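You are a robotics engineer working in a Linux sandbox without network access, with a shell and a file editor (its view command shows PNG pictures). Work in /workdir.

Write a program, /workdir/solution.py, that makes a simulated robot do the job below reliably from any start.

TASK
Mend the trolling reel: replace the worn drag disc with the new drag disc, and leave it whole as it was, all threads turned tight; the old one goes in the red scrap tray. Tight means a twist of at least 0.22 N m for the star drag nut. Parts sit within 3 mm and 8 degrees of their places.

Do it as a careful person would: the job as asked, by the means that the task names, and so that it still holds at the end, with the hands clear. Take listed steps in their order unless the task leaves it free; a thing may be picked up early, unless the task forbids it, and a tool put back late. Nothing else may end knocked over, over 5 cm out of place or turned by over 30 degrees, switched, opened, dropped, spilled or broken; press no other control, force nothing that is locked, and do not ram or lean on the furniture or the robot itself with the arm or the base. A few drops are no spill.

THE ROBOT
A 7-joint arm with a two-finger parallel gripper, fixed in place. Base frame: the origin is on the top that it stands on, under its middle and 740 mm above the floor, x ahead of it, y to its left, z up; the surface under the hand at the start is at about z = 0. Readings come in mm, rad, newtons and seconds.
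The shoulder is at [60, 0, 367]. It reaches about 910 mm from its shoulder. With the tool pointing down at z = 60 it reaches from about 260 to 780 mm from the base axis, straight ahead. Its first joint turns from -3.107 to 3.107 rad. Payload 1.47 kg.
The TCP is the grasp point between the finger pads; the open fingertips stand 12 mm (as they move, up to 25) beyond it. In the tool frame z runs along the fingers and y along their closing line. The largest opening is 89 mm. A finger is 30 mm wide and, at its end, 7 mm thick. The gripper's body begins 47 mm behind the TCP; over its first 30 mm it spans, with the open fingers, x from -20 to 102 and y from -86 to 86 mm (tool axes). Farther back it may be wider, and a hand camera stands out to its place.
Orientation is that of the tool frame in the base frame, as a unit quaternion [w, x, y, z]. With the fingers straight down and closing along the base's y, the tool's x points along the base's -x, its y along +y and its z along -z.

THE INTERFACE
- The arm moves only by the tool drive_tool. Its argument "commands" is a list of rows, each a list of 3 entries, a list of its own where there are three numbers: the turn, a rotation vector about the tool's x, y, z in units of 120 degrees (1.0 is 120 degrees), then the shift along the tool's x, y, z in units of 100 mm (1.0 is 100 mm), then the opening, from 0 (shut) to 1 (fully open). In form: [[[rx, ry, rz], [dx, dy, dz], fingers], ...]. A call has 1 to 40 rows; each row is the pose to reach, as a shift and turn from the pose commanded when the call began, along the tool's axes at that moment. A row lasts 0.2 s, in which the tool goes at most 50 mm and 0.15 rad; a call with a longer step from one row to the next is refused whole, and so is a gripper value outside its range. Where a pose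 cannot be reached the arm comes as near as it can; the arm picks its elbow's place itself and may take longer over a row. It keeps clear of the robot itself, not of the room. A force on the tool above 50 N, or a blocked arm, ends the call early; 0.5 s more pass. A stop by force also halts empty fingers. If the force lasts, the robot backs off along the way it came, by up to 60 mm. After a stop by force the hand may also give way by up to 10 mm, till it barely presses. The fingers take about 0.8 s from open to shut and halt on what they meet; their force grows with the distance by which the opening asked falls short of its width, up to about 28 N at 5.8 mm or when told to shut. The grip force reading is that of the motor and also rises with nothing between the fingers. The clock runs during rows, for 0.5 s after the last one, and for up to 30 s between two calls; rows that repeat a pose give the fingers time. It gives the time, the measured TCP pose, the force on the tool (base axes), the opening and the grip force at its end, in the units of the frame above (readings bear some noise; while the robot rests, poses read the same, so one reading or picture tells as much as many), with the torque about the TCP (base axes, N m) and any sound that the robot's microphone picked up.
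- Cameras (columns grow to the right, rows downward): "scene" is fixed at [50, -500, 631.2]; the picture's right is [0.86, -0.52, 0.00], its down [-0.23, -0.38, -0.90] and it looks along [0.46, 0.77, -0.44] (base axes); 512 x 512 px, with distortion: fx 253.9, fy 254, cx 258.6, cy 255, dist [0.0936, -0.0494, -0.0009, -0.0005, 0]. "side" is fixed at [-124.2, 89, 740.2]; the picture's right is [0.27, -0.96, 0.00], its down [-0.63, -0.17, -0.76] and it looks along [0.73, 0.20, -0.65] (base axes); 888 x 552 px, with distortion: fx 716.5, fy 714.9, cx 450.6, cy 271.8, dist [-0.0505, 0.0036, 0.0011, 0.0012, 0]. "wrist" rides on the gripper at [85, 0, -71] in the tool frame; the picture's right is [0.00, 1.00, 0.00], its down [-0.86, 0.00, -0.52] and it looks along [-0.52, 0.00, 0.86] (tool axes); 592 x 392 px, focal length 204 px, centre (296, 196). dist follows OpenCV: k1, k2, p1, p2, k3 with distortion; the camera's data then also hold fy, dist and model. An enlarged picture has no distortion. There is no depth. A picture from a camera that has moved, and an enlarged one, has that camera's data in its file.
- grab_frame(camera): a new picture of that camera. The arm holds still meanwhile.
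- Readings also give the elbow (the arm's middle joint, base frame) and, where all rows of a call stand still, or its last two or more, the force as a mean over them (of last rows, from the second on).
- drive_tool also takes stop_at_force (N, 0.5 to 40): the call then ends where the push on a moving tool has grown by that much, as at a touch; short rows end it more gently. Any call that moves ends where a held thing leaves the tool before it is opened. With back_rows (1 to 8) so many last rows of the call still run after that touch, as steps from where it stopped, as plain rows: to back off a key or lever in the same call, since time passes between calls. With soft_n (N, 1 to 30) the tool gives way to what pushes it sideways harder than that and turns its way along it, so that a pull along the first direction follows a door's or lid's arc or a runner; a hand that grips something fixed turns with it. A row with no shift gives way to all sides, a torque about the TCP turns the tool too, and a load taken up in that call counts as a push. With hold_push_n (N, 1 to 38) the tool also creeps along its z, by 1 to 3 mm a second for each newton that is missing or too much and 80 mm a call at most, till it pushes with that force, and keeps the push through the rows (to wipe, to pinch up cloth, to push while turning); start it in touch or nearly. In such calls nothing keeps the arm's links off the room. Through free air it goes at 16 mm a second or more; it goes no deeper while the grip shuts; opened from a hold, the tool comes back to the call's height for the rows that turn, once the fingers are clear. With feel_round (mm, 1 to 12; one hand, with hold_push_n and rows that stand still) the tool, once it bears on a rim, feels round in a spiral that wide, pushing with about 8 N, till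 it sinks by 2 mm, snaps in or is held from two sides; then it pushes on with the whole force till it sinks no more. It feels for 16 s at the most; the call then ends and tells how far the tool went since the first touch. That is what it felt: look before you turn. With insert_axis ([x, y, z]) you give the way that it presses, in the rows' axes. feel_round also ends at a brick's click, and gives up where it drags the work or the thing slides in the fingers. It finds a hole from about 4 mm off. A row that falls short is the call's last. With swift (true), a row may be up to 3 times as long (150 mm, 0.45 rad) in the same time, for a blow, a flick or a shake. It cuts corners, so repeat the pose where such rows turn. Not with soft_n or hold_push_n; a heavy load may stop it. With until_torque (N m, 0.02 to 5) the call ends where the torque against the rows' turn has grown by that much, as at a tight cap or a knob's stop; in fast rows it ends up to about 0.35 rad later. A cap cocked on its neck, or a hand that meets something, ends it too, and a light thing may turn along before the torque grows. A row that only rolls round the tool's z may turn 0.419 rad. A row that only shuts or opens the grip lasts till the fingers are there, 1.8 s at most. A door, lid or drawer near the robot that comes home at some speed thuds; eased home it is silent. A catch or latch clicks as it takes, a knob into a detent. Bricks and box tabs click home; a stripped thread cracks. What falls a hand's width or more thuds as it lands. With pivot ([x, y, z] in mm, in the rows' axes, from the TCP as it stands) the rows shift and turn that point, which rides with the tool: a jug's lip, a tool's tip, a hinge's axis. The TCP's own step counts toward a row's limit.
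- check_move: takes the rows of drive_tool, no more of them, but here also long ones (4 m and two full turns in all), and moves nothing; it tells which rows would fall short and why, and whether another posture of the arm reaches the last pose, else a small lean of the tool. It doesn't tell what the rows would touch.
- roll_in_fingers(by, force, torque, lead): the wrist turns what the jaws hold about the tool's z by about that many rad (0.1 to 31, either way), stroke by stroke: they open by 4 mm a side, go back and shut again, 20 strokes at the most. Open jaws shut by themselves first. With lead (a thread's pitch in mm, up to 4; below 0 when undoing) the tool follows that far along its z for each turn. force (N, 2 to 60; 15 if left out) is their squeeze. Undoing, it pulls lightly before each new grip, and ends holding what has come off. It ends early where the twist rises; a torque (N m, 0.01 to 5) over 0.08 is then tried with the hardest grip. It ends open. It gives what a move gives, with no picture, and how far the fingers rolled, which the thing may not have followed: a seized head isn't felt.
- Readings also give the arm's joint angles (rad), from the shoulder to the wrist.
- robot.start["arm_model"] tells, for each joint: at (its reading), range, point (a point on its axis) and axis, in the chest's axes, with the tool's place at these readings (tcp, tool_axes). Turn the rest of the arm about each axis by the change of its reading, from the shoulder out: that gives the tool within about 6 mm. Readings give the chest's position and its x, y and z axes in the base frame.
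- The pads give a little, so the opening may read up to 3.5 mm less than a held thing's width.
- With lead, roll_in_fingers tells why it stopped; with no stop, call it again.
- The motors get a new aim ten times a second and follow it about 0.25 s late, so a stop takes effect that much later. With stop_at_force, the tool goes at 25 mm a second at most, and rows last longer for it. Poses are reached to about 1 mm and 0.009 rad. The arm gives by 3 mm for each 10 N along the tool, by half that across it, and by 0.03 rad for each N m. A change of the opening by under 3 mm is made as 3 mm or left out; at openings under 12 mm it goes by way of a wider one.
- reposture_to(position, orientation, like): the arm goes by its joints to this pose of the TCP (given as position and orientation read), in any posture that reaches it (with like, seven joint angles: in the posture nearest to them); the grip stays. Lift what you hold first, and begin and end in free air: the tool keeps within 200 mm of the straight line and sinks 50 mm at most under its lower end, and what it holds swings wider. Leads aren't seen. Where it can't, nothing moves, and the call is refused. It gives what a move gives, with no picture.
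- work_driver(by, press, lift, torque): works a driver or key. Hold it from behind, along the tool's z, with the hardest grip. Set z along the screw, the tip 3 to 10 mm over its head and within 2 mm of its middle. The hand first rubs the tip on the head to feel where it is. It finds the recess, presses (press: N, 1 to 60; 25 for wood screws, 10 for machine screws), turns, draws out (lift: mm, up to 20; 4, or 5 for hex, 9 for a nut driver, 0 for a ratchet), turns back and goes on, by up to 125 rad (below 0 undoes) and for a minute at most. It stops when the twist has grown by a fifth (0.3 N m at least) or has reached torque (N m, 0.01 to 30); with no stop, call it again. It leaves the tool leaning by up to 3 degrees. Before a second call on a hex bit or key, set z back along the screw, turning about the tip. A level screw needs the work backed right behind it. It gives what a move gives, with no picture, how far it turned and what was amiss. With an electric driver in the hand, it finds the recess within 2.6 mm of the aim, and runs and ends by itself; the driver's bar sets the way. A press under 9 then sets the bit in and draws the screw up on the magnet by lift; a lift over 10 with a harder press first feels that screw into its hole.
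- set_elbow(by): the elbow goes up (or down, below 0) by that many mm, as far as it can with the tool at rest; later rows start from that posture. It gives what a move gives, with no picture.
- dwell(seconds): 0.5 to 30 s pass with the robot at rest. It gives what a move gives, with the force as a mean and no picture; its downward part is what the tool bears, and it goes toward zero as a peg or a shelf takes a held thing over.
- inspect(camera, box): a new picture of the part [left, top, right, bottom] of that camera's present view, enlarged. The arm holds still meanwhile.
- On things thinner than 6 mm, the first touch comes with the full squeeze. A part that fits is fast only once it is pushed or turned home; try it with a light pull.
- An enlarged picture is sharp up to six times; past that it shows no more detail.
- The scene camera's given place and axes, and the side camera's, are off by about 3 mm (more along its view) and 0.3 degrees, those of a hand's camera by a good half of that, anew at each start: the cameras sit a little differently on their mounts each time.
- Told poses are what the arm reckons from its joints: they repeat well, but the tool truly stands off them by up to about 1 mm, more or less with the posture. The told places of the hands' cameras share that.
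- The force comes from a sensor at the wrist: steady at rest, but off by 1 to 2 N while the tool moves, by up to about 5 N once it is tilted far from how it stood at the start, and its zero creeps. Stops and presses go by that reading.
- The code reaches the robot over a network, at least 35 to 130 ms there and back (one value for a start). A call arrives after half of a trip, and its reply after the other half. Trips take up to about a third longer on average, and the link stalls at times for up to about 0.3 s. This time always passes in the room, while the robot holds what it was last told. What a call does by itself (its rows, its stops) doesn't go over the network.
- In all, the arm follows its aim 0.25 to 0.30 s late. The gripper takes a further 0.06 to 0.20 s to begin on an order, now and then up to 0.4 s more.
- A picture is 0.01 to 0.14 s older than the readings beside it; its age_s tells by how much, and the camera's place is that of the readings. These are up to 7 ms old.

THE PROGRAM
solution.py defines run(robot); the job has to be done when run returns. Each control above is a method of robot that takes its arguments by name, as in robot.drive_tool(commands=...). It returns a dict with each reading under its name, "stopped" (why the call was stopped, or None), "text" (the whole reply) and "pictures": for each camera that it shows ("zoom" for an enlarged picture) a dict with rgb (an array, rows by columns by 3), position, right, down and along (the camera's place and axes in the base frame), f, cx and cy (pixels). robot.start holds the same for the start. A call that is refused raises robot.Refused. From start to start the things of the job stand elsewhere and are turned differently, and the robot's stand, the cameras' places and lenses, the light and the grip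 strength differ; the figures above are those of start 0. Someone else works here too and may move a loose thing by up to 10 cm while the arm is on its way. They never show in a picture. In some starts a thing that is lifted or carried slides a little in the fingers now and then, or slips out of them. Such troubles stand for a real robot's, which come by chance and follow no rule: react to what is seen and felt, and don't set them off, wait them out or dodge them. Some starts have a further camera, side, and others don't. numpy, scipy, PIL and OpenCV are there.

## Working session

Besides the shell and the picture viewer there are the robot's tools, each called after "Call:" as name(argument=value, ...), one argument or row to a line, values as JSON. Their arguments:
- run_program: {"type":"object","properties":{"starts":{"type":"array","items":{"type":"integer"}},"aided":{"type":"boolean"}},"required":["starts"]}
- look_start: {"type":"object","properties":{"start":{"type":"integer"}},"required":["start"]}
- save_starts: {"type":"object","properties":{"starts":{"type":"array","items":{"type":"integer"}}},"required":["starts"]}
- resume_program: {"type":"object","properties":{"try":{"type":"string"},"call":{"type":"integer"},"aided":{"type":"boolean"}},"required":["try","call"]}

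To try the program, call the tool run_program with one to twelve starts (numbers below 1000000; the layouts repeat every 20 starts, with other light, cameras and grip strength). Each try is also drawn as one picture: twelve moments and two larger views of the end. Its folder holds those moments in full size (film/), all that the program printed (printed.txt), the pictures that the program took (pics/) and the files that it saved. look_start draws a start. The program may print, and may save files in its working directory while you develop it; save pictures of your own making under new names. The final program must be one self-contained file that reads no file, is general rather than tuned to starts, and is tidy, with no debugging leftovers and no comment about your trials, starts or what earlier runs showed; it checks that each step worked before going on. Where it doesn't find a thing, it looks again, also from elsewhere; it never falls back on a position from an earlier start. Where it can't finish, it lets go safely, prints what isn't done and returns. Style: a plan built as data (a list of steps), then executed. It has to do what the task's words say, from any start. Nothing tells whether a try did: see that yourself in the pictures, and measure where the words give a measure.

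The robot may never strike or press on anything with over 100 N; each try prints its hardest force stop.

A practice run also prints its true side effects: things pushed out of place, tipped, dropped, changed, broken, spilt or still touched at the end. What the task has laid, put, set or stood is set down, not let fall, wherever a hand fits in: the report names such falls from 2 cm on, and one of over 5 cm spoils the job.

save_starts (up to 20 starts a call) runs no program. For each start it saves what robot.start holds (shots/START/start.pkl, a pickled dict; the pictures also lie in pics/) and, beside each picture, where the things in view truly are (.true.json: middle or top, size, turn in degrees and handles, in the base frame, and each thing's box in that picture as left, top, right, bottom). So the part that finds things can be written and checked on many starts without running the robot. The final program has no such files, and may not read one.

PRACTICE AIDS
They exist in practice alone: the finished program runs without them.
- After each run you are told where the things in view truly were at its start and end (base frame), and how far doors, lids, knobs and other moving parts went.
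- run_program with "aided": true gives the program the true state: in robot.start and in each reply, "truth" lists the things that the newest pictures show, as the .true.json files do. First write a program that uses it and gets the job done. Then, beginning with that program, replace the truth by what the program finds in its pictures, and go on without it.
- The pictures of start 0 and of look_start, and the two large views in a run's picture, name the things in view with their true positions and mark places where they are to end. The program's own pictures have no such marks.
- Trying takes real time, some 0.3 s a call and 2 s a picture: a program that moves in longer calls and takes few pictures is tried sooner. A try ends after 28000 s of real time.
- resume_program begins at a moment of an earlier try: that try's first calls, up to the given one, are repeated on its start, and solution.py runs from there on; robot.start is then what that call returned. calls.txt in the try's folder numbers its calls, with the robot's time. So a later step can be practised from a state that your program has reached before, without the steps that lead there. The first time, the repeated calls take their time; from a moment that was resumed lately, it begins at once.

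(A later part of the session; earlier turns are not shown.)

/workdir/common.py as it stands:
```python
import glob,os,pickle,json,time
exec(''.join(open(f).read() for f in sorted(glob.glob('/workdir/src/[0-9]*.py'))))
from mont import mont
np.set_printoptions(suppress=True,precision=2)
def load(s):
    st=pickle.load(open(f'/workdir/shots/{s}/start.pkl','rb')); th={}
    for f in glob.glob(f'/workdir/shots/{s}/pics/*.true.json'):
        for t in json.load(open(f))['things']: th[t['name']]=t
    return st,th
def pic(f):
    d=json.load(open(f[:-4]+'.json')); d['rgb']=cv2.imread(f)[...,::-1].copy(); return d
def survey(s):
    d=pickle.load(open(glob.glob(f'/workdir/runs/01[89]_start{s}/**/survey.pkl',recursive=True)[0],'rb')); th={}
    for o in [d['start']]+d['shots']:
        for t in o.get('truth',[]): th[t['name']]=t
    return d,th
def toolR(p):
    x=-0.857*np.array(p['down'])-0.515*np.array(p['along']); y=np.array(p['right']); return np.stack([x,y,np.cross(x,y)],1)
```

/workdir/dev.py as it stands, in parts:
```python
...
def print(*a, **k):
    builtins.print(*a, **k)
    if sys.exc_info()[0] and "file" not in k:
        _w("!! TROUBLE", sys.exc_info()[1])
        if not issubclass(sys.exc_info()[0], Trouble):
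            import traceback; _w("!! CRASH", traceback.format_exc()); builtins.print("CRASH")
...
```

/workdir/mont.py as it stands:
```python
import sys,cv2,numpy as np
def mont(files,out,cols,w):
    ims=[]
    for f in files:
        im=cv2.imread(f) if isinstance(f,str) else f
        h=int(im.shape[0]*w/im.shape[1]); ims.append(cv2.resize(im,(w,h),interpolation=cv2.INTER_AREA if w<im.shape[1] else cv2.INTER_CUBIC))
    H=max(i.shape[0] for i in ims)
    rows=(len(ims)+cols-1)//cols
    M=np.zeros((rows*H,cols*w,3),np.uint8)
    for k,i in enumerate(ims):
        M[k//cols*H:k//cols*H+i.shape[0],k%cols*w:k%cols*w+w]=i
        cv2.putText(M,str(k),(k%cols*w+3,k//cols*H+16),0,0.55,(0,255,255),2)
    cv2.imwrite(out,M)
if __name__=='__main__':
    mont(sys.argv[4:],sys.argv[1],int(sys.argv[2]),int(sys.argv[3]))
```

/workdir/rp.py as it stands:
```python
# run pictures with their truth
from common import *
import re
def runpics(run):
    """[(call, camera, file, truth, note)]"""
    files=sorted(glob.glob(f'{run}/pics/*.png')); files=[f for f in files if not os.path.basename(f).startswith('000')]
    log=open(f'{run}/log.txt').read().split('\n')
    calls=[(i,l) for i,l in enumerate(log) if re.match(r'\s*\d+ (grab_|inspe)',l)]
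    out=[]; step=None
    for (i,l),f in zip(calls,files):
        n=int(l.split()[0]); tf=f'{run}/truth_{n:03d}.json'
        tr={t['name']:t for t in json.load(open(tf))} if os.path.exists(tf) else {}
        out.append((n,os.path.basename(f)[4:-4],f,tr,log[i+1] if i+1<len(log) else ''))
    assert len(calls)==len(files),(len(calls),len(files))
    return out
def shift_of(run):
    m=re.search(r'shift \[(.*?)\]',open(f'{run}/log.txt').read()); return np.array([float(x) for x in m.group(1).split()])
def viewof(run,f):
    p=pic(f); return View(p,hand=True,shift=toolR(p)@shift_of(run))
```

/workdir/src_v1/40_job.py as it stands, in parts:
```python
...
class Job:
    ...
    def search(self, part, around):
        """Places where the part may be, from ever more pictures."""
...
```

```bash
cd /workdir; cat slips.py; python3 - <<'E'
import glob,re
import numpy as np
n=0
for f in sorted(glob.glob('runs/0[2-4]*/log.txt')):
    L=open(f).read().split('\n'); prev=None; step=None
    for i,l in enumerate(L):
        if l.startswith('== '): step=l[3:]
        m=re.search(r'^\s*\d+ (drive\d+) (.*?)t\d+ p\[(.*?)\]',l)
        if not m: continue
        p=np.array(eval(m.group(3)))
        if 'held thing left' in l and not any('DROP' in x for x in L[i-2:i]):
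            row=re.search(r'row (\d+)',l)
            print(f[5:-8],step[:26].ljust(26),m.group(1),m.group(2)[:10].ljust(10),'row',row and row.group(1),'from z%.0f to z%.0f moved %.0f'%(prev[2],p[2],np.linalg.norm((p-prev)[:2])))
        prev=p
E
```

```text
import glob,re,sys
for f in sorted(glob.glob('runs/0[2-9]*/log.txt')):
    if len(sys.argv)>1 and f[5:8]<sys.argv[1]: continue
    L=open(f).read().split('\n'); step=''
    for i,l in enumerate(L):
        if l.startswith('== '): step=l[3:]
        if 'TROUBLE' in l and 'slipped' in l:
            prev=L[max(0,i-7):i]
            if any('DROP' in p for p in prev): continue
            k=[p for p in L[max(0,i-6):i] if 'left the tool' in p]
            part=l.split('the ')[1].split(' slipped')[0]; key=part.split()[-1] if 'disc' not in part else part[:4].strip()+' *'
            after=next((re.search(key+r' (\[[^;]*)',x) for x in L[i:i+3] if 'grab' in x),None)
            # last grip
            g=[x for x in L[max(0,i-14):i] if re.match(r'\s*\d+ drive1 +t',x)]
            m=re.search(r'(drive\d+ \S*) *t(\d+) p(\[.*?\])',k[0]) if k else None
            row=re.search(r'row (\d+)',k[0]).group(1) if k else ''
            print(f[5:-8],'|',step[:22],'|',m.group(1) if m else None,'row',row,m.group(3) if m else '','->',after.group(1)[:28] if after else None)
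020_start0 fit the spool              drive15            row 4 from z68 to z194 moved 1
020_start10 fit the spool              drive15            row 1 from z68 to z70 moved 0
021_start12 fit the spool              drive16            row 5 from z66 to z196 moved 1
021_start4 take off the pressure ring drive11            row 6 from z172 to z171 moved 186
022_start16 take off the pressure ring drive12            row 12 from z172 to z54 moved 183
022_start17 fit the spool              drive3 stop_at=10 row 3 from z52 to z67 moved 0
023_start23 take off the cap           drive18            row 14 from z172 to z172 moved 143
023_start23 take off the cap           drive30 stop_at=10 row 29 from z26 to z167 moved 1
024_start43 fit the spool              drive16            row 4 from z67 to z177 moved 1
024_start43 fit the spool              drive30 stop_at=10 row 11 from z51 to z101 moved 1
033_start61 take off the cap           drive15            row 7 from z172 to z173 moved 9
033_start61 take off the sleeve        drive30 stop_at=10 row 24 from z26 to z141 moved 1
033_start64 take off the cap           drive15            row 7 from z172 to z172 moved 9
033_start64 take off the sleeve        drive15            row 15 from z172 to z54 moved 14
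033_start74 push on the cap            drive15            row 6 from z173 to z172 moved 7
039_start163 fit the pressure ring      drive30 stop_at=10 row 17 from z25 to z107 moved 1
039_start163 fit the pressure ring      drive30 stop_at=10 row 9 from z25 to z65 moved 0
039_start163 screw the nut tight        drive30 stop_at=10 row 19 from z24 to z113 moved 1
039_start163 push on the cap            drive17            row 16 from z172 to z172 moved 159
039_start164 fit the pressure ring      drive1            row 1 from z41 to z41 moved 0
039_start164 fit the pressure ring      drive14            row 2 from z41 to z86 moved 2
040_start170 take off the sleeve        drive10            row 7 from z172 to z149 moved 176
040_start173 take off the pressure ring drive14 stop_at=10 row 11 from z104 to z148 moved 0
040_start174 fit the pressure ring      drive16            row 5 from z41 to z171 moved 1
041_start181 fit the spool              drive16            row 4 from z67 to z178 moved 0
041_start183 take off the pressure ring drive24 stop_at=3  row 6 from z55 to z33 moved 1
041_start184 take off the spool         drive21 stop_at=10 row 11 from z92 to z144 moved 0
041_start188 fit the spool              drive3 stop_at=10 row 3 from z52 to z67 moved 1
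043_start176 fit the spool              drive24            row 4 from z68 to z177 moved 1
043_start176 fit the pressure ring      drive13            row 5 from z41 to z171 moved 0
048_start103 screw the nut tight        drive16            row 7 from z170 to z171 moved 11
048_start111 fit the new disc           drive12            row 8 from z51 to z166 moved 132
```

```bash
cd /workdir; python3 - <<'E'
from rp import *
from mont import mont
ims=[]
for r,name in (('100','new drag disc'),('102','reel spool'),('104','star drag nut'),('111','new drag disc')):
    P=runpics('runs/048_start'+r); L=open('runs/048_start%s/log.txt'%r).read().split('\n')
    # first FOUND after the last slip
    i=max(k for k,l in enumerate(L) if 'slipped' in l); k=next(k for k in range(i,len(L)) if 'FOUND' in L[k])
    n=int(L[k-2].split()[0]); f,tr=[(f,tr) for m,c,f,tr,nx in P if m==n][0]; print(r,n,tr.get(name)); ims.append(f)
    print('\n'.join(l[:105] for l in L[i:] if any(w in l for w in ('FOUND','HEADING','stop_at=4','stop_at=8','!!')))[:2300])
mont(ims,'v/m.png',2,650)
E
```

```text
100 177 {'name': 'new drag disc', 'centre': [548.0, 179.0, 5.0], 'size': [48.0, 46.0, 6.0], 'yaw': 169.0, 'tilt': 176, 'foot_top_z': [0.0, 10.0]}
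!! TROUBLE the new drag disc slipped out of the fingers
   HEADING -33 (bearing 42) [ 5.6  0.  18.2]
 152 drive25 stop_at=4 t312 p[383.3,282.4,55.5] F[-0.9,-0.8,0.9] Tz-0.08 w60.5 j3,7 0.4 0.8 j5,6 0.3 0.7
!! TROUBLE the fingers shut on 31 mm, not on the new drag disc
   HEADING -63 (bearing 42) [ 5.6  0.  18.2]
 159 drive25 stop_at=4 t328 p[381.8,281.1,55.9] F[-1.0,-0.3,1.0] Tz-0.08 w60.5 j3,7 0.5 0.8 j5,6 0.8 0.4
!! TROUBLE the fingers shut on 32 mm, not on the new drag disc
 168 drive12 stop_at=8 t349 p[367.9,369.5,165.2] F[0.0,0.2,0.4] Tz0.01 w88.9 j3,7 0.7 -0.9 j5,6 -0.3 0.7
 170 drive12 stop_at=8 t358 p[379.9,284.6,269.6] F[0.0,0.1,0.0] Tz0.00 w88.9 j3,7 0.7 -2.2 j5,6 0.1 0.9
 172 drive8 stop_at=8 t366 p[332.6,423.8,164.1] F[0.0,0.1,-0.1] Tz0.01 w88.9 j3,7 0.6 -0.8 j5,6 -0.4 0.7
 174 drive33 stop_at=8 t378 p[379.9,284.6,270.6] F[-0.2,0.3,0.1] Tz0.00 w88.9 j3,7 0.5 2.1 j5,6 0.0 0.9
   FOUND new drag disc [547.7 180.4] foot 0.0 turn 0 posture 0
   HEADING -10 (bearing 20) [ 0.   0.  21.8]
 179 drive36 stop_at=4 t391 p[548.2,180.5,47.6] F[0.1,-0.2,0.8] Tz0.00 w61.2 j3,7 0.2 0.7 j5,6 -0.2 0.5 |
!! TROUBLE the fingers shut on 0 mm, not on the new drag disc
   FOUND new drag disc [551.4 191.2] foot 0.0 turn 0 posture 0
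   HEADING 96 (bearing 21) [-7.   0.  21.8]
 188 drive36 stop_at=4 t411 p[551.6,198.7,47.4] F[-0.7,-0.7,2.2] Tz-0.03 w60.8 j3,7 0.4 -1.0 j5,6 -0.5 0.
!! TROUBLE the fingers shut on 0 mm, not on the new drag disc
   FOUND new drag disc [536.7 189.7] foot 0.0 turn 0 posture 0
   HEADING 22 (bearing 22) [ 7.   0.  21.8]
 197 drive36 stop_at=4 t431 p[530.2,187.1,64.6] F[0.2,0.2,-0.2] Tz0.00 w60.8 j3,7 0.2 0.2 j5,6 -0.3 0.5 |
!! TROUBLE the fingers shut on 0 mm, not on the new drag disc
   FOUND new drag disc [536.7 189.7] foot 0.0 turn 0 posture 0
   HEADING 67 (bearing 22) [-7.   0.  21.8]
 206 drive36 stop_at=4 t449 p[540.3,197.0,47.4] F[-1.0,0.0,1.6] Tz-0.01 w60.8 j3,7 0.3 -0.5 j5,6 -0.4 0.5
!! TROUBLE the fingers shut on 0 mm, not on the new drag disc
   FOUND new drag disc [528.4 200.8] foot 0.0 turn 0 posture 0
   HEADING -37 (bearing 23) [ 0.   0.  21.8]
 215 drive36 stop_at=4 t471 p[528.6,201.0,29.1] F[-0.1,0.3,0.0] Tz0.00 w60.8 j3,7 0.1 1.1 j5,6 -0.1 0.4
 216 drive7 stop_at=4 t473 p[529.5,200.6,21.8] F[-0.7,-0.4,1.9] Tz0.00 w60.8 j3,7 0.1 1
102 140 {'name': 'reel spool', 'centre': [110.0, -350.0, 27.0], 'size': [100.0, 100.0, 46.0], 'yaw': -86.0, 'tilt': 152, 'foot_top_z': [-22.0, 75.0]}
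!! TROUBLE the reel spool slipped out of the fingers
   FOUND reel spool [ 105.9 -346.9] foot 0.0 turn -11 posture 0
   HEADING -11 (bearing -82) [ 0.   0.  29.5]
 142 drive36 stop_at=4 t285 p[106.1,-347.6,80.2] F[0.0,0.6,-0.3] Tz0.00 w50.0 j3,7 -0.8 -1.8 j5,6 0.7 0.4
!! TROUBLE the fingers shut on 0 mm, not on the reel spool
   FOUND reel spool [ 108.4 -351. ] foot 0.0 turn -52 posture 0
   HEADING -52 (bearing -82) [ 0.   0.  29.5]
 151 drive36 stop_at=4 t302 p[109.6,-351.7,71.3] F[0.0,0.8,-0.2] Tz0.00 w50.0 j3,7 -0.6 -1.1 j5,6 0.7 0.3
!! TROUBLE the fingers shut on 0 mm, not on the reel spool
   FOUND reel spool [  99.1 -360.1] foot 0.0 turn -43 posture 0
   HEADING -43 (bearing -84) [ 0.   0.  29.5]
 160 drive36 stop_at=4 t318 p[98.6,-360.1,74.1] F[-0.1,0.8,0.6] Tz-0.02 w49.6 j3,7 -0.7 -1.3 j5,6 0.8 0.4
!! TROUBLE the fingers shut on 0 mm, not on the reel spool
   FOUND reel spool [  99.  -360.2] foot 0.0 turn -54 posture 0
   HEADING -54 (bearing -84) [ 0.   0.  29.5]
 169 drive36 stop_at=4 t334 p[99.4,-360.0,74.5] F[-0.1,0.9,-0.5] Tz-0.01 w49.6 j3,7 -0.7 -1.1 j5,6 0.8 0.
!! TROUBLE the fingers shut on 0 mm, not on the reel spool
   FOUND reel spool [  99.  -360.2] foot 0.0 turn -54 posture 0
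   HEADING -54 (bearing -84) [ 0.   0.  29.5]
 178 drive36 stop_at=4 t350 p[99.7,-359.6,69.4] F[-0.3,0.8,-0.3] Tz0.00 w50.0 j3,7 -0.7 -1.1 j5,6 0.8 0.4
!! TROUBLE the fingers shut on 0 mm, not on the reel spool
   FOUND reel spool [ 117.2 -357.1] foot 0.0 turn 29 posture 0
   HEADING -151 (bearing -81) [ 0.   0.  29.5]
 187 drive36 stop_at=4 t368 p[116.9,-357.4,69.0] F[0.1,1.3,0.9] Tz0.00 w49.6 j3,7 -0.5 0.8 j5,6 0.6 0.3 |
!! TROUBLE the fingers shut on 0 mm, not on the reel spool
   FOUND reel spool [ 113.5 -351.9] foot 0.0 turn 35 posture 0
   HEADING -145 (bearing -81) [ 0.   0.  29.5]
 196 drive36 stop_at=4 t386 p[113.5,-352.3,69.0] F[-0.2,1.3,0.6] Tz-0.01 w50.0 j3,7 -0.5 0.7 j5,6 0.6 0.3
!! TROUBLE the fingers shut on 0 mm, not on the reel spool
   FOUND reel spool [ 111.9 -349.9] foot 0.0 turn 33 posture 0
   HEADING -147 (bearing -82) [ 0.   0.  29.5]
 205 drive36 stop_at=4 t404 p[111.6,-350.3,69.1] F[0.0,1.1,0.7] Tz-0.01 w50.0 j3,7 -0.5 0.7 j5,6 0.6 0.3 
!! TROUBLE the fingers shut on 0 mm, not on the reel spool
104 128 None
!! TROUBLE the star drag nut slipped out of the fingers
 127 drive21 stop_at=8 t270 p[137.4,121.1,195.1] F[0.5,0.3,-0.3] Tz0.01 w88.8 j3,7 -1.1 1.4 j5,6 -1.1 2.0
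   FOUND star drag nut [108.5 140.1] foot 0.0 turn 188 posture 1
   HEADING 188 (bearing 71) [-10.    0.   18.5]
 129 drive24 stop_at=8 t272 p[131.6,125.7,191.2] F[0.4,0.9,-0.2] Tz0.00 w56.0 j3,7 -1.1 1.0 j5,6 -1.1 2.0
!! TROUBLE the arm fell short
 131 drive13 stop_at=8 t289 p[331.7,184.9,379.8] F[0.4,0.7,0.0] Tz0.01 w56.0 j3,7 -0.9 0.9 j5,6 -0.9 1.9
 133 drive19 stop_at=8 t305 p[174.9,119.9,165.3] F[0.5,0.2,-0.8] Tz0.01 w88.8 j3,7 -1.3 -1.2 j5,6 -1.3 1.
 135 drive21 stop_at=8 t322 p[157.8,283.6,380.6] F[0.6,0.2,-0.6] Tz0.01 w88.8 j3,7 -0.4 0.2 j5,6 -0.2 1.4
 137 drive15 stop_at=8 t333 p[174.0,173.2,164.8] F[0.8,0.9,-0.6] Tz0.01 w88.8 j3,7 -1.0 -1.3 j5,6 -1.0 1.
 139 drive12 stop_at=8 t348 p[157.7,284.0,379.9] F[0.3,0.4,-0.7] Tz0.01 w88.8 j3,7 -0.7 -1.6 j5,6 -0.5 1.
 141 drive26 stop_at=8 t359 p[118.8,197.4,165.0] F[-0.1,0.5,-0.4] Tz0.00 w88.8 j3,7 -0.1 1.1 j5,6 -0.1 0.
   FOUND star drag nut [112.5 192.1] foot 0.0 turn 180 posture 1
   HEADING 180 (bearing 75) [-10.    0.   18.5]
 143 drive25 stop_at=8 t365 p[102.4,192.5,165.0] F[0.5,0.5,-0.4] Tz0.01 w56.0 j3,7 -0.7 -1.3 j5,6 -0.7 0.
 144 drive36 stop_at=4 t368 p[102.4,191.9,126.3] F[0.5,0.6,-0.5] Tz0.01 w56.0 j3,7 -0.8 -1.3 j5,6 -0.8 0.
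 145 drive6 stop_at=4 t369 p[102.4,192.1,126.5] F[0.6,0.2,-0.6] Tz0.01 w56.0 j3,7 -0.8 -1.3 j5,6 -0.8 0.6
!! TROUBLE the fingers shut on 0 mm, not on the star drag nut
 150 drive3 stop_at=8 t382 p[180.3,175.2,271.2] F[0.3,0.6,-0.5] Tz0.02 w88.8 j3,7 -0.6 -1.4 j5,6 -0.6 1.4
   FOUND star drag nut [128.5 216.1] foot 0.0 turn 90 posture 1
   HEADING 90 (bearing 72) [ 0.   0.  18.5]
 152 drive12 stop_at=8 t388 p[128.9,217.2,165.0] F[0.0,0.3,-0.4] Tz0.02 w56.0 j3,7 -0.4 -0.0 j5,6 -0.4 0.
 153 drive36 stop_at=4 t391 p[129.3,216.9,126.1] F[0.4,0.2,-0.4] Tz0.00 w56.0 j3,7 -0.5 -0.0 j5,6 -0.4 0.
 154 drive6 stop_at=4 t392 p[129.3,217.0,126.2] F[0.5,0.4,-0.5] Tz0.00 w56.0 j3,7 -0.5 -0.0 j5,6 -0.4 0.4
!! TROUBLE the fingers shut on 0 mm, not on the star drag nut
 159 drive12 stop_at=8 t405 p[195.6,197.5,271.7] F[-0.1,0.6,-0.2] Tz0.00 w88.8 j3,7 -0.7 -1.3 j5,6 -0.6 1
   FOUND star drag nut [122.5 207.1] foot 0.0 turn 90 posture
111 171 {'name': 'new drag disc', 'centre': [434.0, 314.0, 5.0], 'size': [48.0, 46.0, 6.0], 'yaw': 19.0, 'tilt': 4, 'foot_top_z': [-1.0, 10.0]}
!! TROUBLE the new drag disc slipped out of the fingers
   FOUND new drag disc [434.7 313.9] foot 18.0 turn 0 posture 0
   HEADING 25 (bearing 40) [ 0.   0.  21.8]
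 173 drive36 stop_at=4 t362 p[434.4,313.7,41.0] F[0.1,0.1,-0.2] Tz0.00 w60.9 j3,7 0.2 0.5 j5,6 -0.3 0.4
 174 drive15 stop_at=4 t363 p[434.5,313.9,36.9] F[-0.1,0.2,-0.1] Tz0.00 w60.9 j3,7 0.2 0.5 j5,6 -0.3 0.4 
!! TROUBLE the fingers shut on 0 mm, not on the new drag disc
 184 drive5 stop_at=8 t384 p[342.9,357.2,165.4] F[0.0,-0.3,-0.1] Tz0.00 w88.7 j3,7 0.4 0.1 j5,6 -0.2 0.6
   FOUND new drag disc [400.7 413.9] foot 0.0 turn 82 posture 1
   HEADING -7 (bearing 51) [ 0.   0.  21.8]
 186 drive10 stop_at=8 t388 p[400.5,413.9,165.2] F[-0.2,-0.2,-0.1] Tz0.00 w60.9 j3,7 0.2 1.1 j5,6 -0.1 0.
 187 drive36 stop_at=4 t392 p[400.2,414.1,89.7] F[-0.1,-0.2,-0.2] Tz0.00 w60.9 j3,7 0.2 1.1 j5,6 -0.2 0.6
!! TROUBLE the fingers shut on 0 mm, not on the new drag disc
 193 drive10 stop_at=8 t403 p[356.2,360.1,165.3] F[0.0,0.0,0.0] Tz-0.01 w88.7 j3,7 0.4 0.1 j5,6 -0.2 0.7
   FOUND new drag disc [394.7 415.9] foot 0.0 turn 82 posture 1
   HEADING 83 (bearing 51) [ 0.   0.  21.8]
 195 drive6 stop_at=8 t407 p[394.6,416.2,165.3] F[0.0,-0.1,-0.1] Tz0.00 w60.9 j3,7 0.5 -0.3 j5,6 -0.3 0.8
 196 drive36 stop_at=4 t410 p[395.2,416.4,102.7] F[0.1,-0.1,0.3] Tz-0.01 w60.9 j3,7 0.4 -0.3 j5,6 -0.4 0.
!! TROUBLE the fingers shut on 0 mm, not on the new drag disc
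 202 drive6 stop_at=8 t421 p[350.6,361.3,165.0] F[0.0,-0.1,-0.2] Tz0.00 w88.7 j3,7 0.4 0.1 j5,6 -0.2 0.7
   FOUND new drag disc [367.7 419.9] foot 0.0 turn 82 posture 1
   HEADING -7 (bearing 54) [ 0.   0.  21.8]
 204 drive10 stop_at=8 t424 p[367.5,419.7,164.9] F[-0.1,-0.1,-0.1] Tz0.00 w60.9 j3,7 0.2 1.2 j5,6 -0.1 0.
 205 drive36 stop_at=4 t429 p[368.4,420.3,88.9] F[-0.1,0.1,-0.1] Tz0.00 w60.9 j3,7 0.2 1.2 j5,6 -0.2 0.6 
!! TROUBLE the fingers shut on 0 mm, not on the new drag disc
 211 drive18 stop_at=8 t440 p[392.8,355.2,164.9] F[-0.2,0.2,-0.2] Tz-0.01 w88.7 j3,7 0.6 -0.9 j5,6 -0.3 0
   FOUND new drag disc [345.7 424.9] foot 0.0 turn 82 posture 1
   HEADING 83 (bearing 56) [ 0.   0.  21.8]
 213 drive5 stop_at=8 t444 p[345.7,424.7,165.0] F[0.0,0.1,0.0] Tz0.00 w60.9 j3,7 0.5 -0.3 j5,6 -0.3 0.7
 214 drive36 stop_at=4 t448 p[345.9,424.8,100.5] F[0.0,-0.4,-0.5] Tz0.00 w60.9 j3,7 0
```

View /workdir/v/m.png

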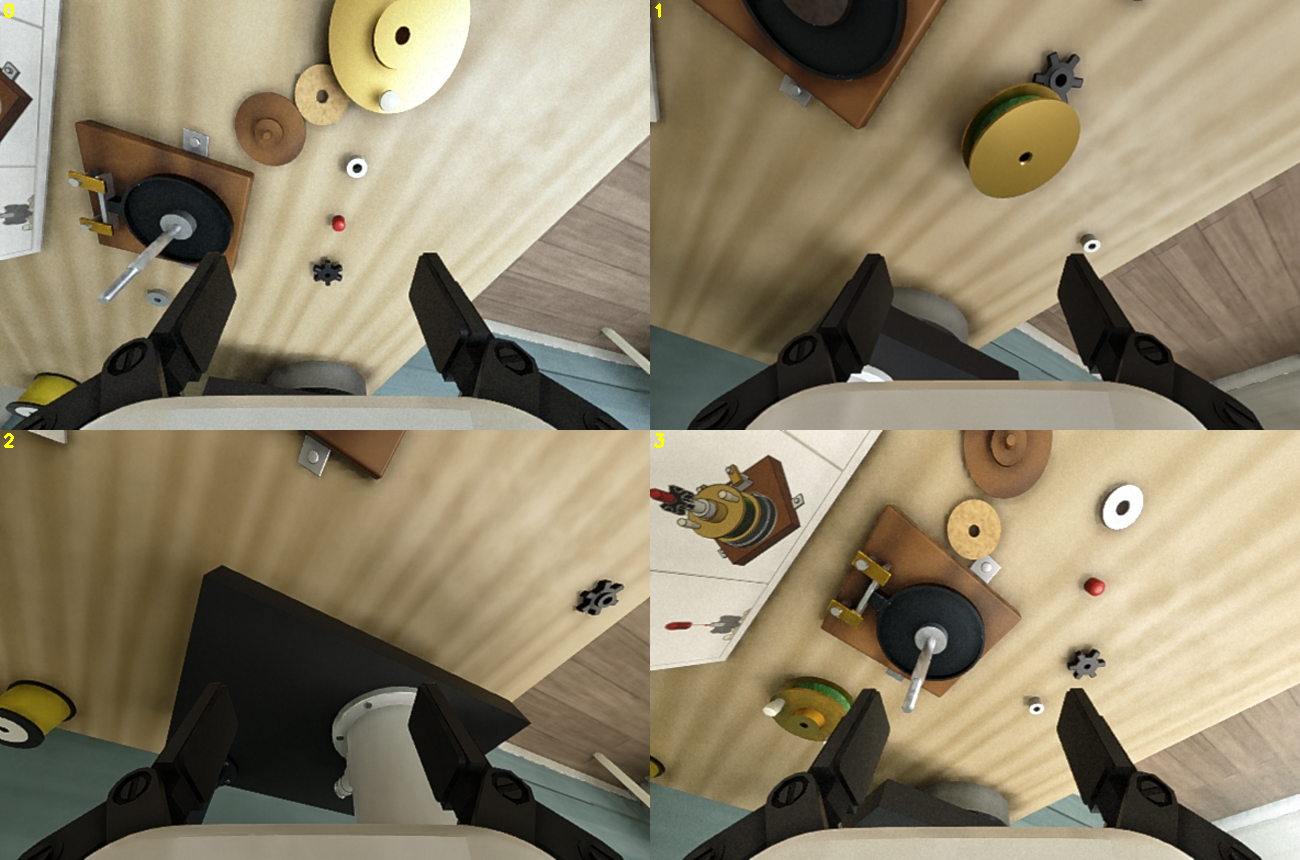

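```bash
cd /workdir && ls && wc -l src/* && cat src/00_head.py src/10_const.py src/20_arm.py
```

```text
build.sh
cap1.py
cap2.py
capt.py
cfg.py
clean_v1.py
cols.py
common.py
crops.py
det.py
det2.py
det3.py
dev.py
dev_survey.py
drops.py
drops2.py
ds.py
edge.py
edge2.py
edge3.py
edgetest.py
ev.sh
fp.py
hr.py
kn.py
lg.sh
lib0.py
log.txt
mont.py
moved.py
pics
pk.py
res.py
res2.py
rp.py
runs
sc.py
scatter.py
shots
slips.py
solution.py
sp.sh
src
src_v1
src_v2
src_v3
src_v4
src_v5
start0
summ.py
t1.py
t10.py
t2.py
t3.py
t4.py
t5.py
t6.py
t7.py
t8.py
t9.py
tail.py
tumble.py
twist.py
v
   15 src/00_head.py
   68 src/10_const.py
  217 src/20_arm.py
  305 src/30_view.py
  716 src/40_job.py
   53 src/50_plan.py
 1374 total
"""Mend the trolling reel: strip its spindle, swap the drag disc, build it up again.

Lengths are in mm and angles in rad, in the base frame unless a name says otherwise.
The hand's *heading* is the direction of the tool's x (the camera's side) seen from
above; its *lean* tips the hand's body towards that side, about the jaws' closing line.
"""
from contextlib import suppress
from dataclasses import dataclass, replace
from itertools import chain, product

import cv2
import numpy as np
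from scipy import ndimage
from scipy.spatial.transform import Rotation

SHOULDER = np.array([60.0, 0.0])
MAX_REACH = 760.0
MAX_ROLL = 2.2           # of the heading, to either side of the bearing
FULL_ROLL = 2.7          # the same, close to the wrist's limit
MAX_OPENING = 89.0
ROW_TURN, ROW_SHIFT, ROWS_A_CALL = np.radians(120), 100.0, 36
CAMERA_OUT = 85.0        # the hand camera's place along the tool's x
FINGERS_BELOW = 0.06     # the fingers show below this slope in the hand camera

TALLEST = 290.0          # nothing on the table reaches higher
SURVEY_HEIGHT = 380.0    # of the TCP
CLEAR_HEIGHT = 145.0     # what is above this passes over the spindle
JAW_PLAY = 14.0          # the jaws open this much wider than a part
THIRD = 2 * np.pi / 3

SPINDLE_TOP = 127.0
PITCH, THREAD_TURNS = 1.25, 6.0
NUT_HUB = 13.5           # its radius between the spokes
TIGHT = 0.38             # N m, with a margin over the 0.22 asked for
DISC_LEAN = np.radians(30)       # upright, the palm would meet the spindle before a disc is home
LEANING_HOLD = (5.6, 0.0, 18.2)  # a part's middle in the leaning hand's frame
BASE_RADIUS, BASE_TOP = 110.0, 18.0  # the reel's base with its brackets
STAND_RADIUS, STAND_SEAT, STAND_TOP = 34.0, 14.0, 24.0
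TRAY_SIZE, TRAY_RIM, TRAY_FLOOR = (90.0, 110.0), 22.0, 4.0

UPRIGHT, LYING, INVERTED = range(3)
PAD_CORNER = -10.0                  # a part that is to be tipped is held here along the tool's x
TIP_LEAN = np.radians(-65)          # a part that is set down tipped so far settles on its next side
TIP_TURNS = (-1.9, -1.5, 1.5, 1.9)  # at these headings off the bearing, the wrist can lean so far
TIP_REACH = (450.0, 590.0)          # and at these distances from the shoulder


@dataclass(frozen=True)
class Part:
    name: str
    seat: float      # height of its underside in the whole reel
    height: float
    radius: float
    width: float     # between the jaws
    depth: float     # of its middle beyond the TCP in the upright hand
    rim: tuple       # (radius, foot, top) of its clearest round outline, above its underside
    face: float      # height of its largest upper face above its underside
    tint: tuple      # that face's log brightness, red over green and green over blue, less the table's
    likeness: float  # of outline and tint, from which on a thing is taken for this part
    sides: int = 0   # ways in which the jaws can take it; 0 for any
    loose: float = 0.0  # how far above its seat it rests till it is pushed or screwed on


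CAP = Part("spindle cap", 119, 16, 8, 16, 19.5, (8, 0, 12), 11, (-0.6, 0.85, -0.09), 0.25, loose=1.0)
NUT = Part("star drag nut", 100, 14, 21, 42, 18.5, (4, 14, 14), 14, (-0.95, -0.08, -0.18), 0.17,
           sides=6, loose=PITCH * THREAD_TURNS)
SLEEVE = Part("spacer sleeve", 86, 14, 10, 20, 20.3, (5, 14, 14), 14, (0.35, -0.11, -0.22), 0.4)
RING = Part("pressure ring", 78, 8, 15.6, 31, 22.1, (5, 8, 8), 8, (0.15, -0.11, -0.22), 0.4)
SPOOL = Part("reel spool", 40, 46, 50, 36, 29.5, (5, 38, 38), 26, (-0.2, 0.04, 0.33), 0.13, sides=2)
WORN_DISC = Part("worn drag disc", 34, 6, 23.4, 46.5, 21.8, (23.4, 0, 6), 6, (-0.7, -0.01, -0.13), 0.22)
NEW_DISC = Part("new drag disc", 34, 6, 23.4, 46.5, 21.8, (23.4, 0, 6), 6, (0.0, 0.07, 0.14), 0.25)
DISCS = (WORN_DISC, NEW_DISC)

# stacks of cylinders (radius, foot, top, colour), from the bottom up
TABLE = (160, 139, 102)
STAND_MODEL = [(50, 0, 0, TABLE), (STAND_RADIUS, 0, 6, (90, 60, 38)), (23.4, 14, 20, (175, 140, 90)),
               (5, 20, 24, (90, 58, 35))]
REEL_MODEL = [
    (110, 0, 0, TABLE), (68, 0, 18, (93, 64, 38)), (56, 18, 34, (32, 23, 14)),
    (50, 40, 43, (50, 42, 15)), (44, 43, 62, (64, 78, 30)), (50, 62, 66, (125, 103, 50)),
    (18, 66, 78, (110, 79, 28)), (16, 78, 86, (112, 97, 68)), (10, 86, 100, (132, 124, 112)),
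    (17, 100, 114, (68, 58, 47)), (8, 119, 135, (142, 62, 48)),
]
# ---------------------------------------------------------------- geometry


def wrap(angle, period=2 * np.pi):
    return (angle + period / 2) % period - period / 2


def unit(angle):
    return np.array([np.cos(angle), np.sin(angle)])


def at(xy, z):
    return np.array([xy[0], xy[1], z], float)


def distance(a, b):
    """Distance seen from above."""
    return np.linalg.norm(np.asarray(a)[..., :2] - np.asarray(b)[..., :2], axis=-1)


def bearing(place):
    """Direction from the shoulder: the heading at which the wrist is mid-range."""
    return np.arctan2(place[1] - SHOULDER[1], place[0] - SHOULDER[0])


def attitude(heading, lean=0.0):
    """The tool's axes, as columns."""
    return Rotation.from_euler("ZXY", [heading, np.pi, -lean]).as_matrix()


def fingertip(opening):
    """How far the fingertips stand beyond the TCP; they swing forward as they shut."""
    return np.interp(opening, [20, 32, 42, 48, 56, 70, 89], [25.3, 24.8, 24.1, 23.2, 22.0, 18.7, 12.2])


# ---------------------------------------------------------------- the arm


class Arm:
    """Absolute moves on top of drive_tool, whose rows count from the commanded pose."""

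    def __init__(self, robot):
        self.robot = robot
        self.reading = robot.start
        self.jaws = min(1.0, self.width / MAX_OPENING)
        self.aim, self.aim_axes = self.position, self.axes
        self.snaps = 0  # how many have been heard

    @property
    def position(self):
        return np.array(self.reading["position"], float)

    @property
    def axes(self):
        w, x, y, z = self.reading["orientation"]
        return Rotation.from_quat([x, y, z, w]).as_matrix()

    @property
    def width(self):
        return self.reading["width"]

    @property
    def force(self):
        return np.array(self.reading["wrist_force"], float)

    @property
    def twist(self):
        return self.reading["ft_torque"][2]

    @property
    def heading(self):
        """The heading, unwound so that it also tells which way the wrist is rolled."""
        rough = bearing(self.position) - self.reading["joint angles"][6]
        return rough + wrap(np.arctan2(self.aim_axes[0, 1], -self.aim_axes[1, 1]) - rough)

    @property
    def lean(self):
        return np.arctan2(-self.aim_axes[2, 0], -self.aim_axes[2, 2])

    def row(self, position, axes):
        turn = Rotation.from_matrix(self.aim_axes.T @ axes).as_rotvec()
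        shift = self.aim_axes.T @ (position - self.aim)
        return [(turn / ROW_TURN).tolist(), (shift / ROW_SHIFT).tolist(), self.jaws]

    def drive(self, rows, **options):
        """Run rows; tells whether they ran to their end."""
        self.reading = self.robot.drive_tool(commands=rows, **options)
        self.snaps += "heard: snap" in self.reading["text"]
        return not self.reading["stopped"]

    def trust_reading(self, share=1.0):
        """Draw the record of the commanded pose towards the measured one."""
        self.aim = self.aim + share * (self.position - self.aim)
        turn = Rotation.from_matrix(self.aim_axes.T @ self.axes).as_rotvec()
        self.aim_axes = self.aim_axes @ Rotation.from_rotvec(share * turn).as_matrix()

    def follow(self, poses, **options):
        """Go through poses, one a row; tells whether the last one was reached."""
        for first in range(0, len(poses), ROWS_A_CALL):
            batch = poses[first:first + ROWS_A_CALL]
            if self.drive([self.row(*pose) for pose in batch], **options):
                self.aim, self.aim_axes = batch[-1]
                continue
            if "row's line" in self.reading["stopped"]:
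                line = batch[-1][0] - self.aim
                self.aim = self.aim + line * ((self.position - self.aim) @ line) / max(line @ line, 1e-6)
            else:
                self.trust_reading()
            return False
        return True

    def line(self, start, end, step):
        """Poses from one (position, heading, lean) to another, in rows that the arm accepts."""
        turn = np.hypot(end[1] - start[1], end[2] - start[2])
        count = int(np.ceil(max(np.linalg.norm(end[0] - start[0]) / step, turn / 0.125, 1e-6)))
        return [(start[0] + (end[0] - start[0]) * k,
                 attitude(start[1] + (end[1] - start[1]) * k, start[2] + (end[2] - start[2]) * k))
                for k in np.arange(1, count + 1) / count]

    def route(self, stops, step=40.0):
        """Poses through stops; the first ones undo any sideways tilt of the hand."""
        here = (self.aim, self.heading, self.lean)
        tilt = Rotation.from_matrix(self.aim_axes.T @ attitude(*here[1:])).as_rotvec()
        count = int(np.ceil((np.linalg.norm(tilt) - 0.02) / 0.1))
        poses = [(self.aim, self.aim_axes @ Rotation.from_rotvec(tilt * (k + 1) / count).as_matrix())
                 for k in range(count)]
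        for position, heading, lean in stops:
            if heading is None:
                heading = here[1]
            else:
                heading = bearing(position) + wrap(heading - bearing(position))
            there = (np.asarray(position, float), heading, here[2] if lean is None else lean)
            poses += self.line(here, there, step)
            poses.append(poses[-1])
            here = there
        return poses

    def travel(self, *stops, by_feel=False):
        """Go by way of stops (position, heading, lean), where None keeps an angle; by feel, a touch ends it."""
        poses = self.route(stops)
        done = self.follow(poses, stop_at_force=8) if by_feel else self.follow(poses)
        if done:
            off = np.linalg.norm(self.position - self.aim)
            self.trust_reading(1.0 if off > 2.0 else 0.25)
            done = off < 8.0
        return done

    def can_reach(self, position, heading, lean):
        poses = self.route([(at(position, self.aim[2]), heading, lean)], 400.0)[::-4][::-1]
        rows = [self.row(*pose) for pose in poses + [(position, poses[-1][1])]]
        return "would fall short" not in self.robot.check_move(commands=rows)

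    def slide(self, position, force, gently=0.0):
        """Go straight till the push has grown by force, the last mm gently; tells whether it arrived."""
        way = np.asarray(position, float) - self.aim
        length = max(np.linalg.norm(way), 1e-6)
        brisk = max(length - gently, 0.0)
        marks = np.concatenate([np.linspace(0, brisk, int(np.ceil(brisk / 5)) + 1)[1:],
                                np.linspace(brisk, length, int(np.ceil((length - brisk) / 1.5)) + 1)[1:]])
        return self.follow([(self.aim + way * mark / length, self.aim_axes) for mark in marks], stop_at_force=force)

    def rise(self, by, force, gently=0.0):
        return self.slide(self.aim + (0, 0, by), force, gently)

    def roll(self, by, rise=0.0, step=0.4, **options):
        """Turn the upright hand, anticlockwise from above; tells whether it went all the way."""
        count = int(np.ceil(abs(by) / step - 1e-6)) or 1
        rows = [[[0, 0, -by * k / count / ROW_TURN], [0, 0, -rise * k / count / ROW_SHIFT], self.jaws]
                for k in range(1, count + 1)]
        if not self.drive(rows + rows[-1:], **options):
            self.trust_reading()
            return False
        self.aim = self.aim + (0, 0, rise)
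        self.aim_axes = self.aim_axes @ Rotation.from_rotvec([0, 0, -by]).as_matrix()
        return True

    def feel_for_hole(self):
        """Bear down lightly and feel round till the held thing sinks."""
        self.drive([self.row(self.aim, self.aim_axes)] * 3, hold_push_n=6, feel_round=4,
                   insert_axis=(-self.aim_axes[2]).tolist())
        self.trust_reading()

    def press_till_snap(self, limit, slack):
        """Push down ever harder and ease off again; tells whether something snapped.

        A loaded arm creeps sideways, so each step also gives way to the sideways force.
        """
        start, snaps, drift = self.aim, self.snaps, np.zeros(2)
        for _ in range(40):
            push = self.force - slack
            if self.snaps > snaps or push[2] > limit:
                break
            drift += 0.07 * push[:2]
            self.follow([(self.aim + at(np.clip(drift + 0.15 * push[:2], -1, 1), -1.3), self.aim_axes)] * 2)
        self.follow(self.route([(start, None, None)], 4.0))
        return self.snaps > snaps

    def set_jaws(self, opening):
        """The opening for the rows to come."""
        self.jaws = float(np.clip(opening / MAX_OPENING, 0.0, 1.0))

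    def grip(self, opening):
        self.set_jaws(opening)
        self.drive([self.row(self.aim, self.aim_axes)])

    def tuck_elbow(self):
        """Bring the elbow back over the line from shoulder to hand, with the hand where it is."""
        joints, ahead = self.reading["joint angles"], bearing(self.position)
        swing = (np.array(self.reading["elbow"][:2]) - SHOULDER) @ unit(ahead + np.pi / 2)
        if abs(swing) > 45 or abs(joints[2]) > 0.6:
            with suppress(self.robot.Refused):
                self.reading = self.robot.reposture_to(
                    position=self.reading["position"], orientation=self.reading["orientation"],
                    like=[ahead, 0, 0, joints[3], 0, joints[5], ahead - self.heading])
                self.trust_reading()
```

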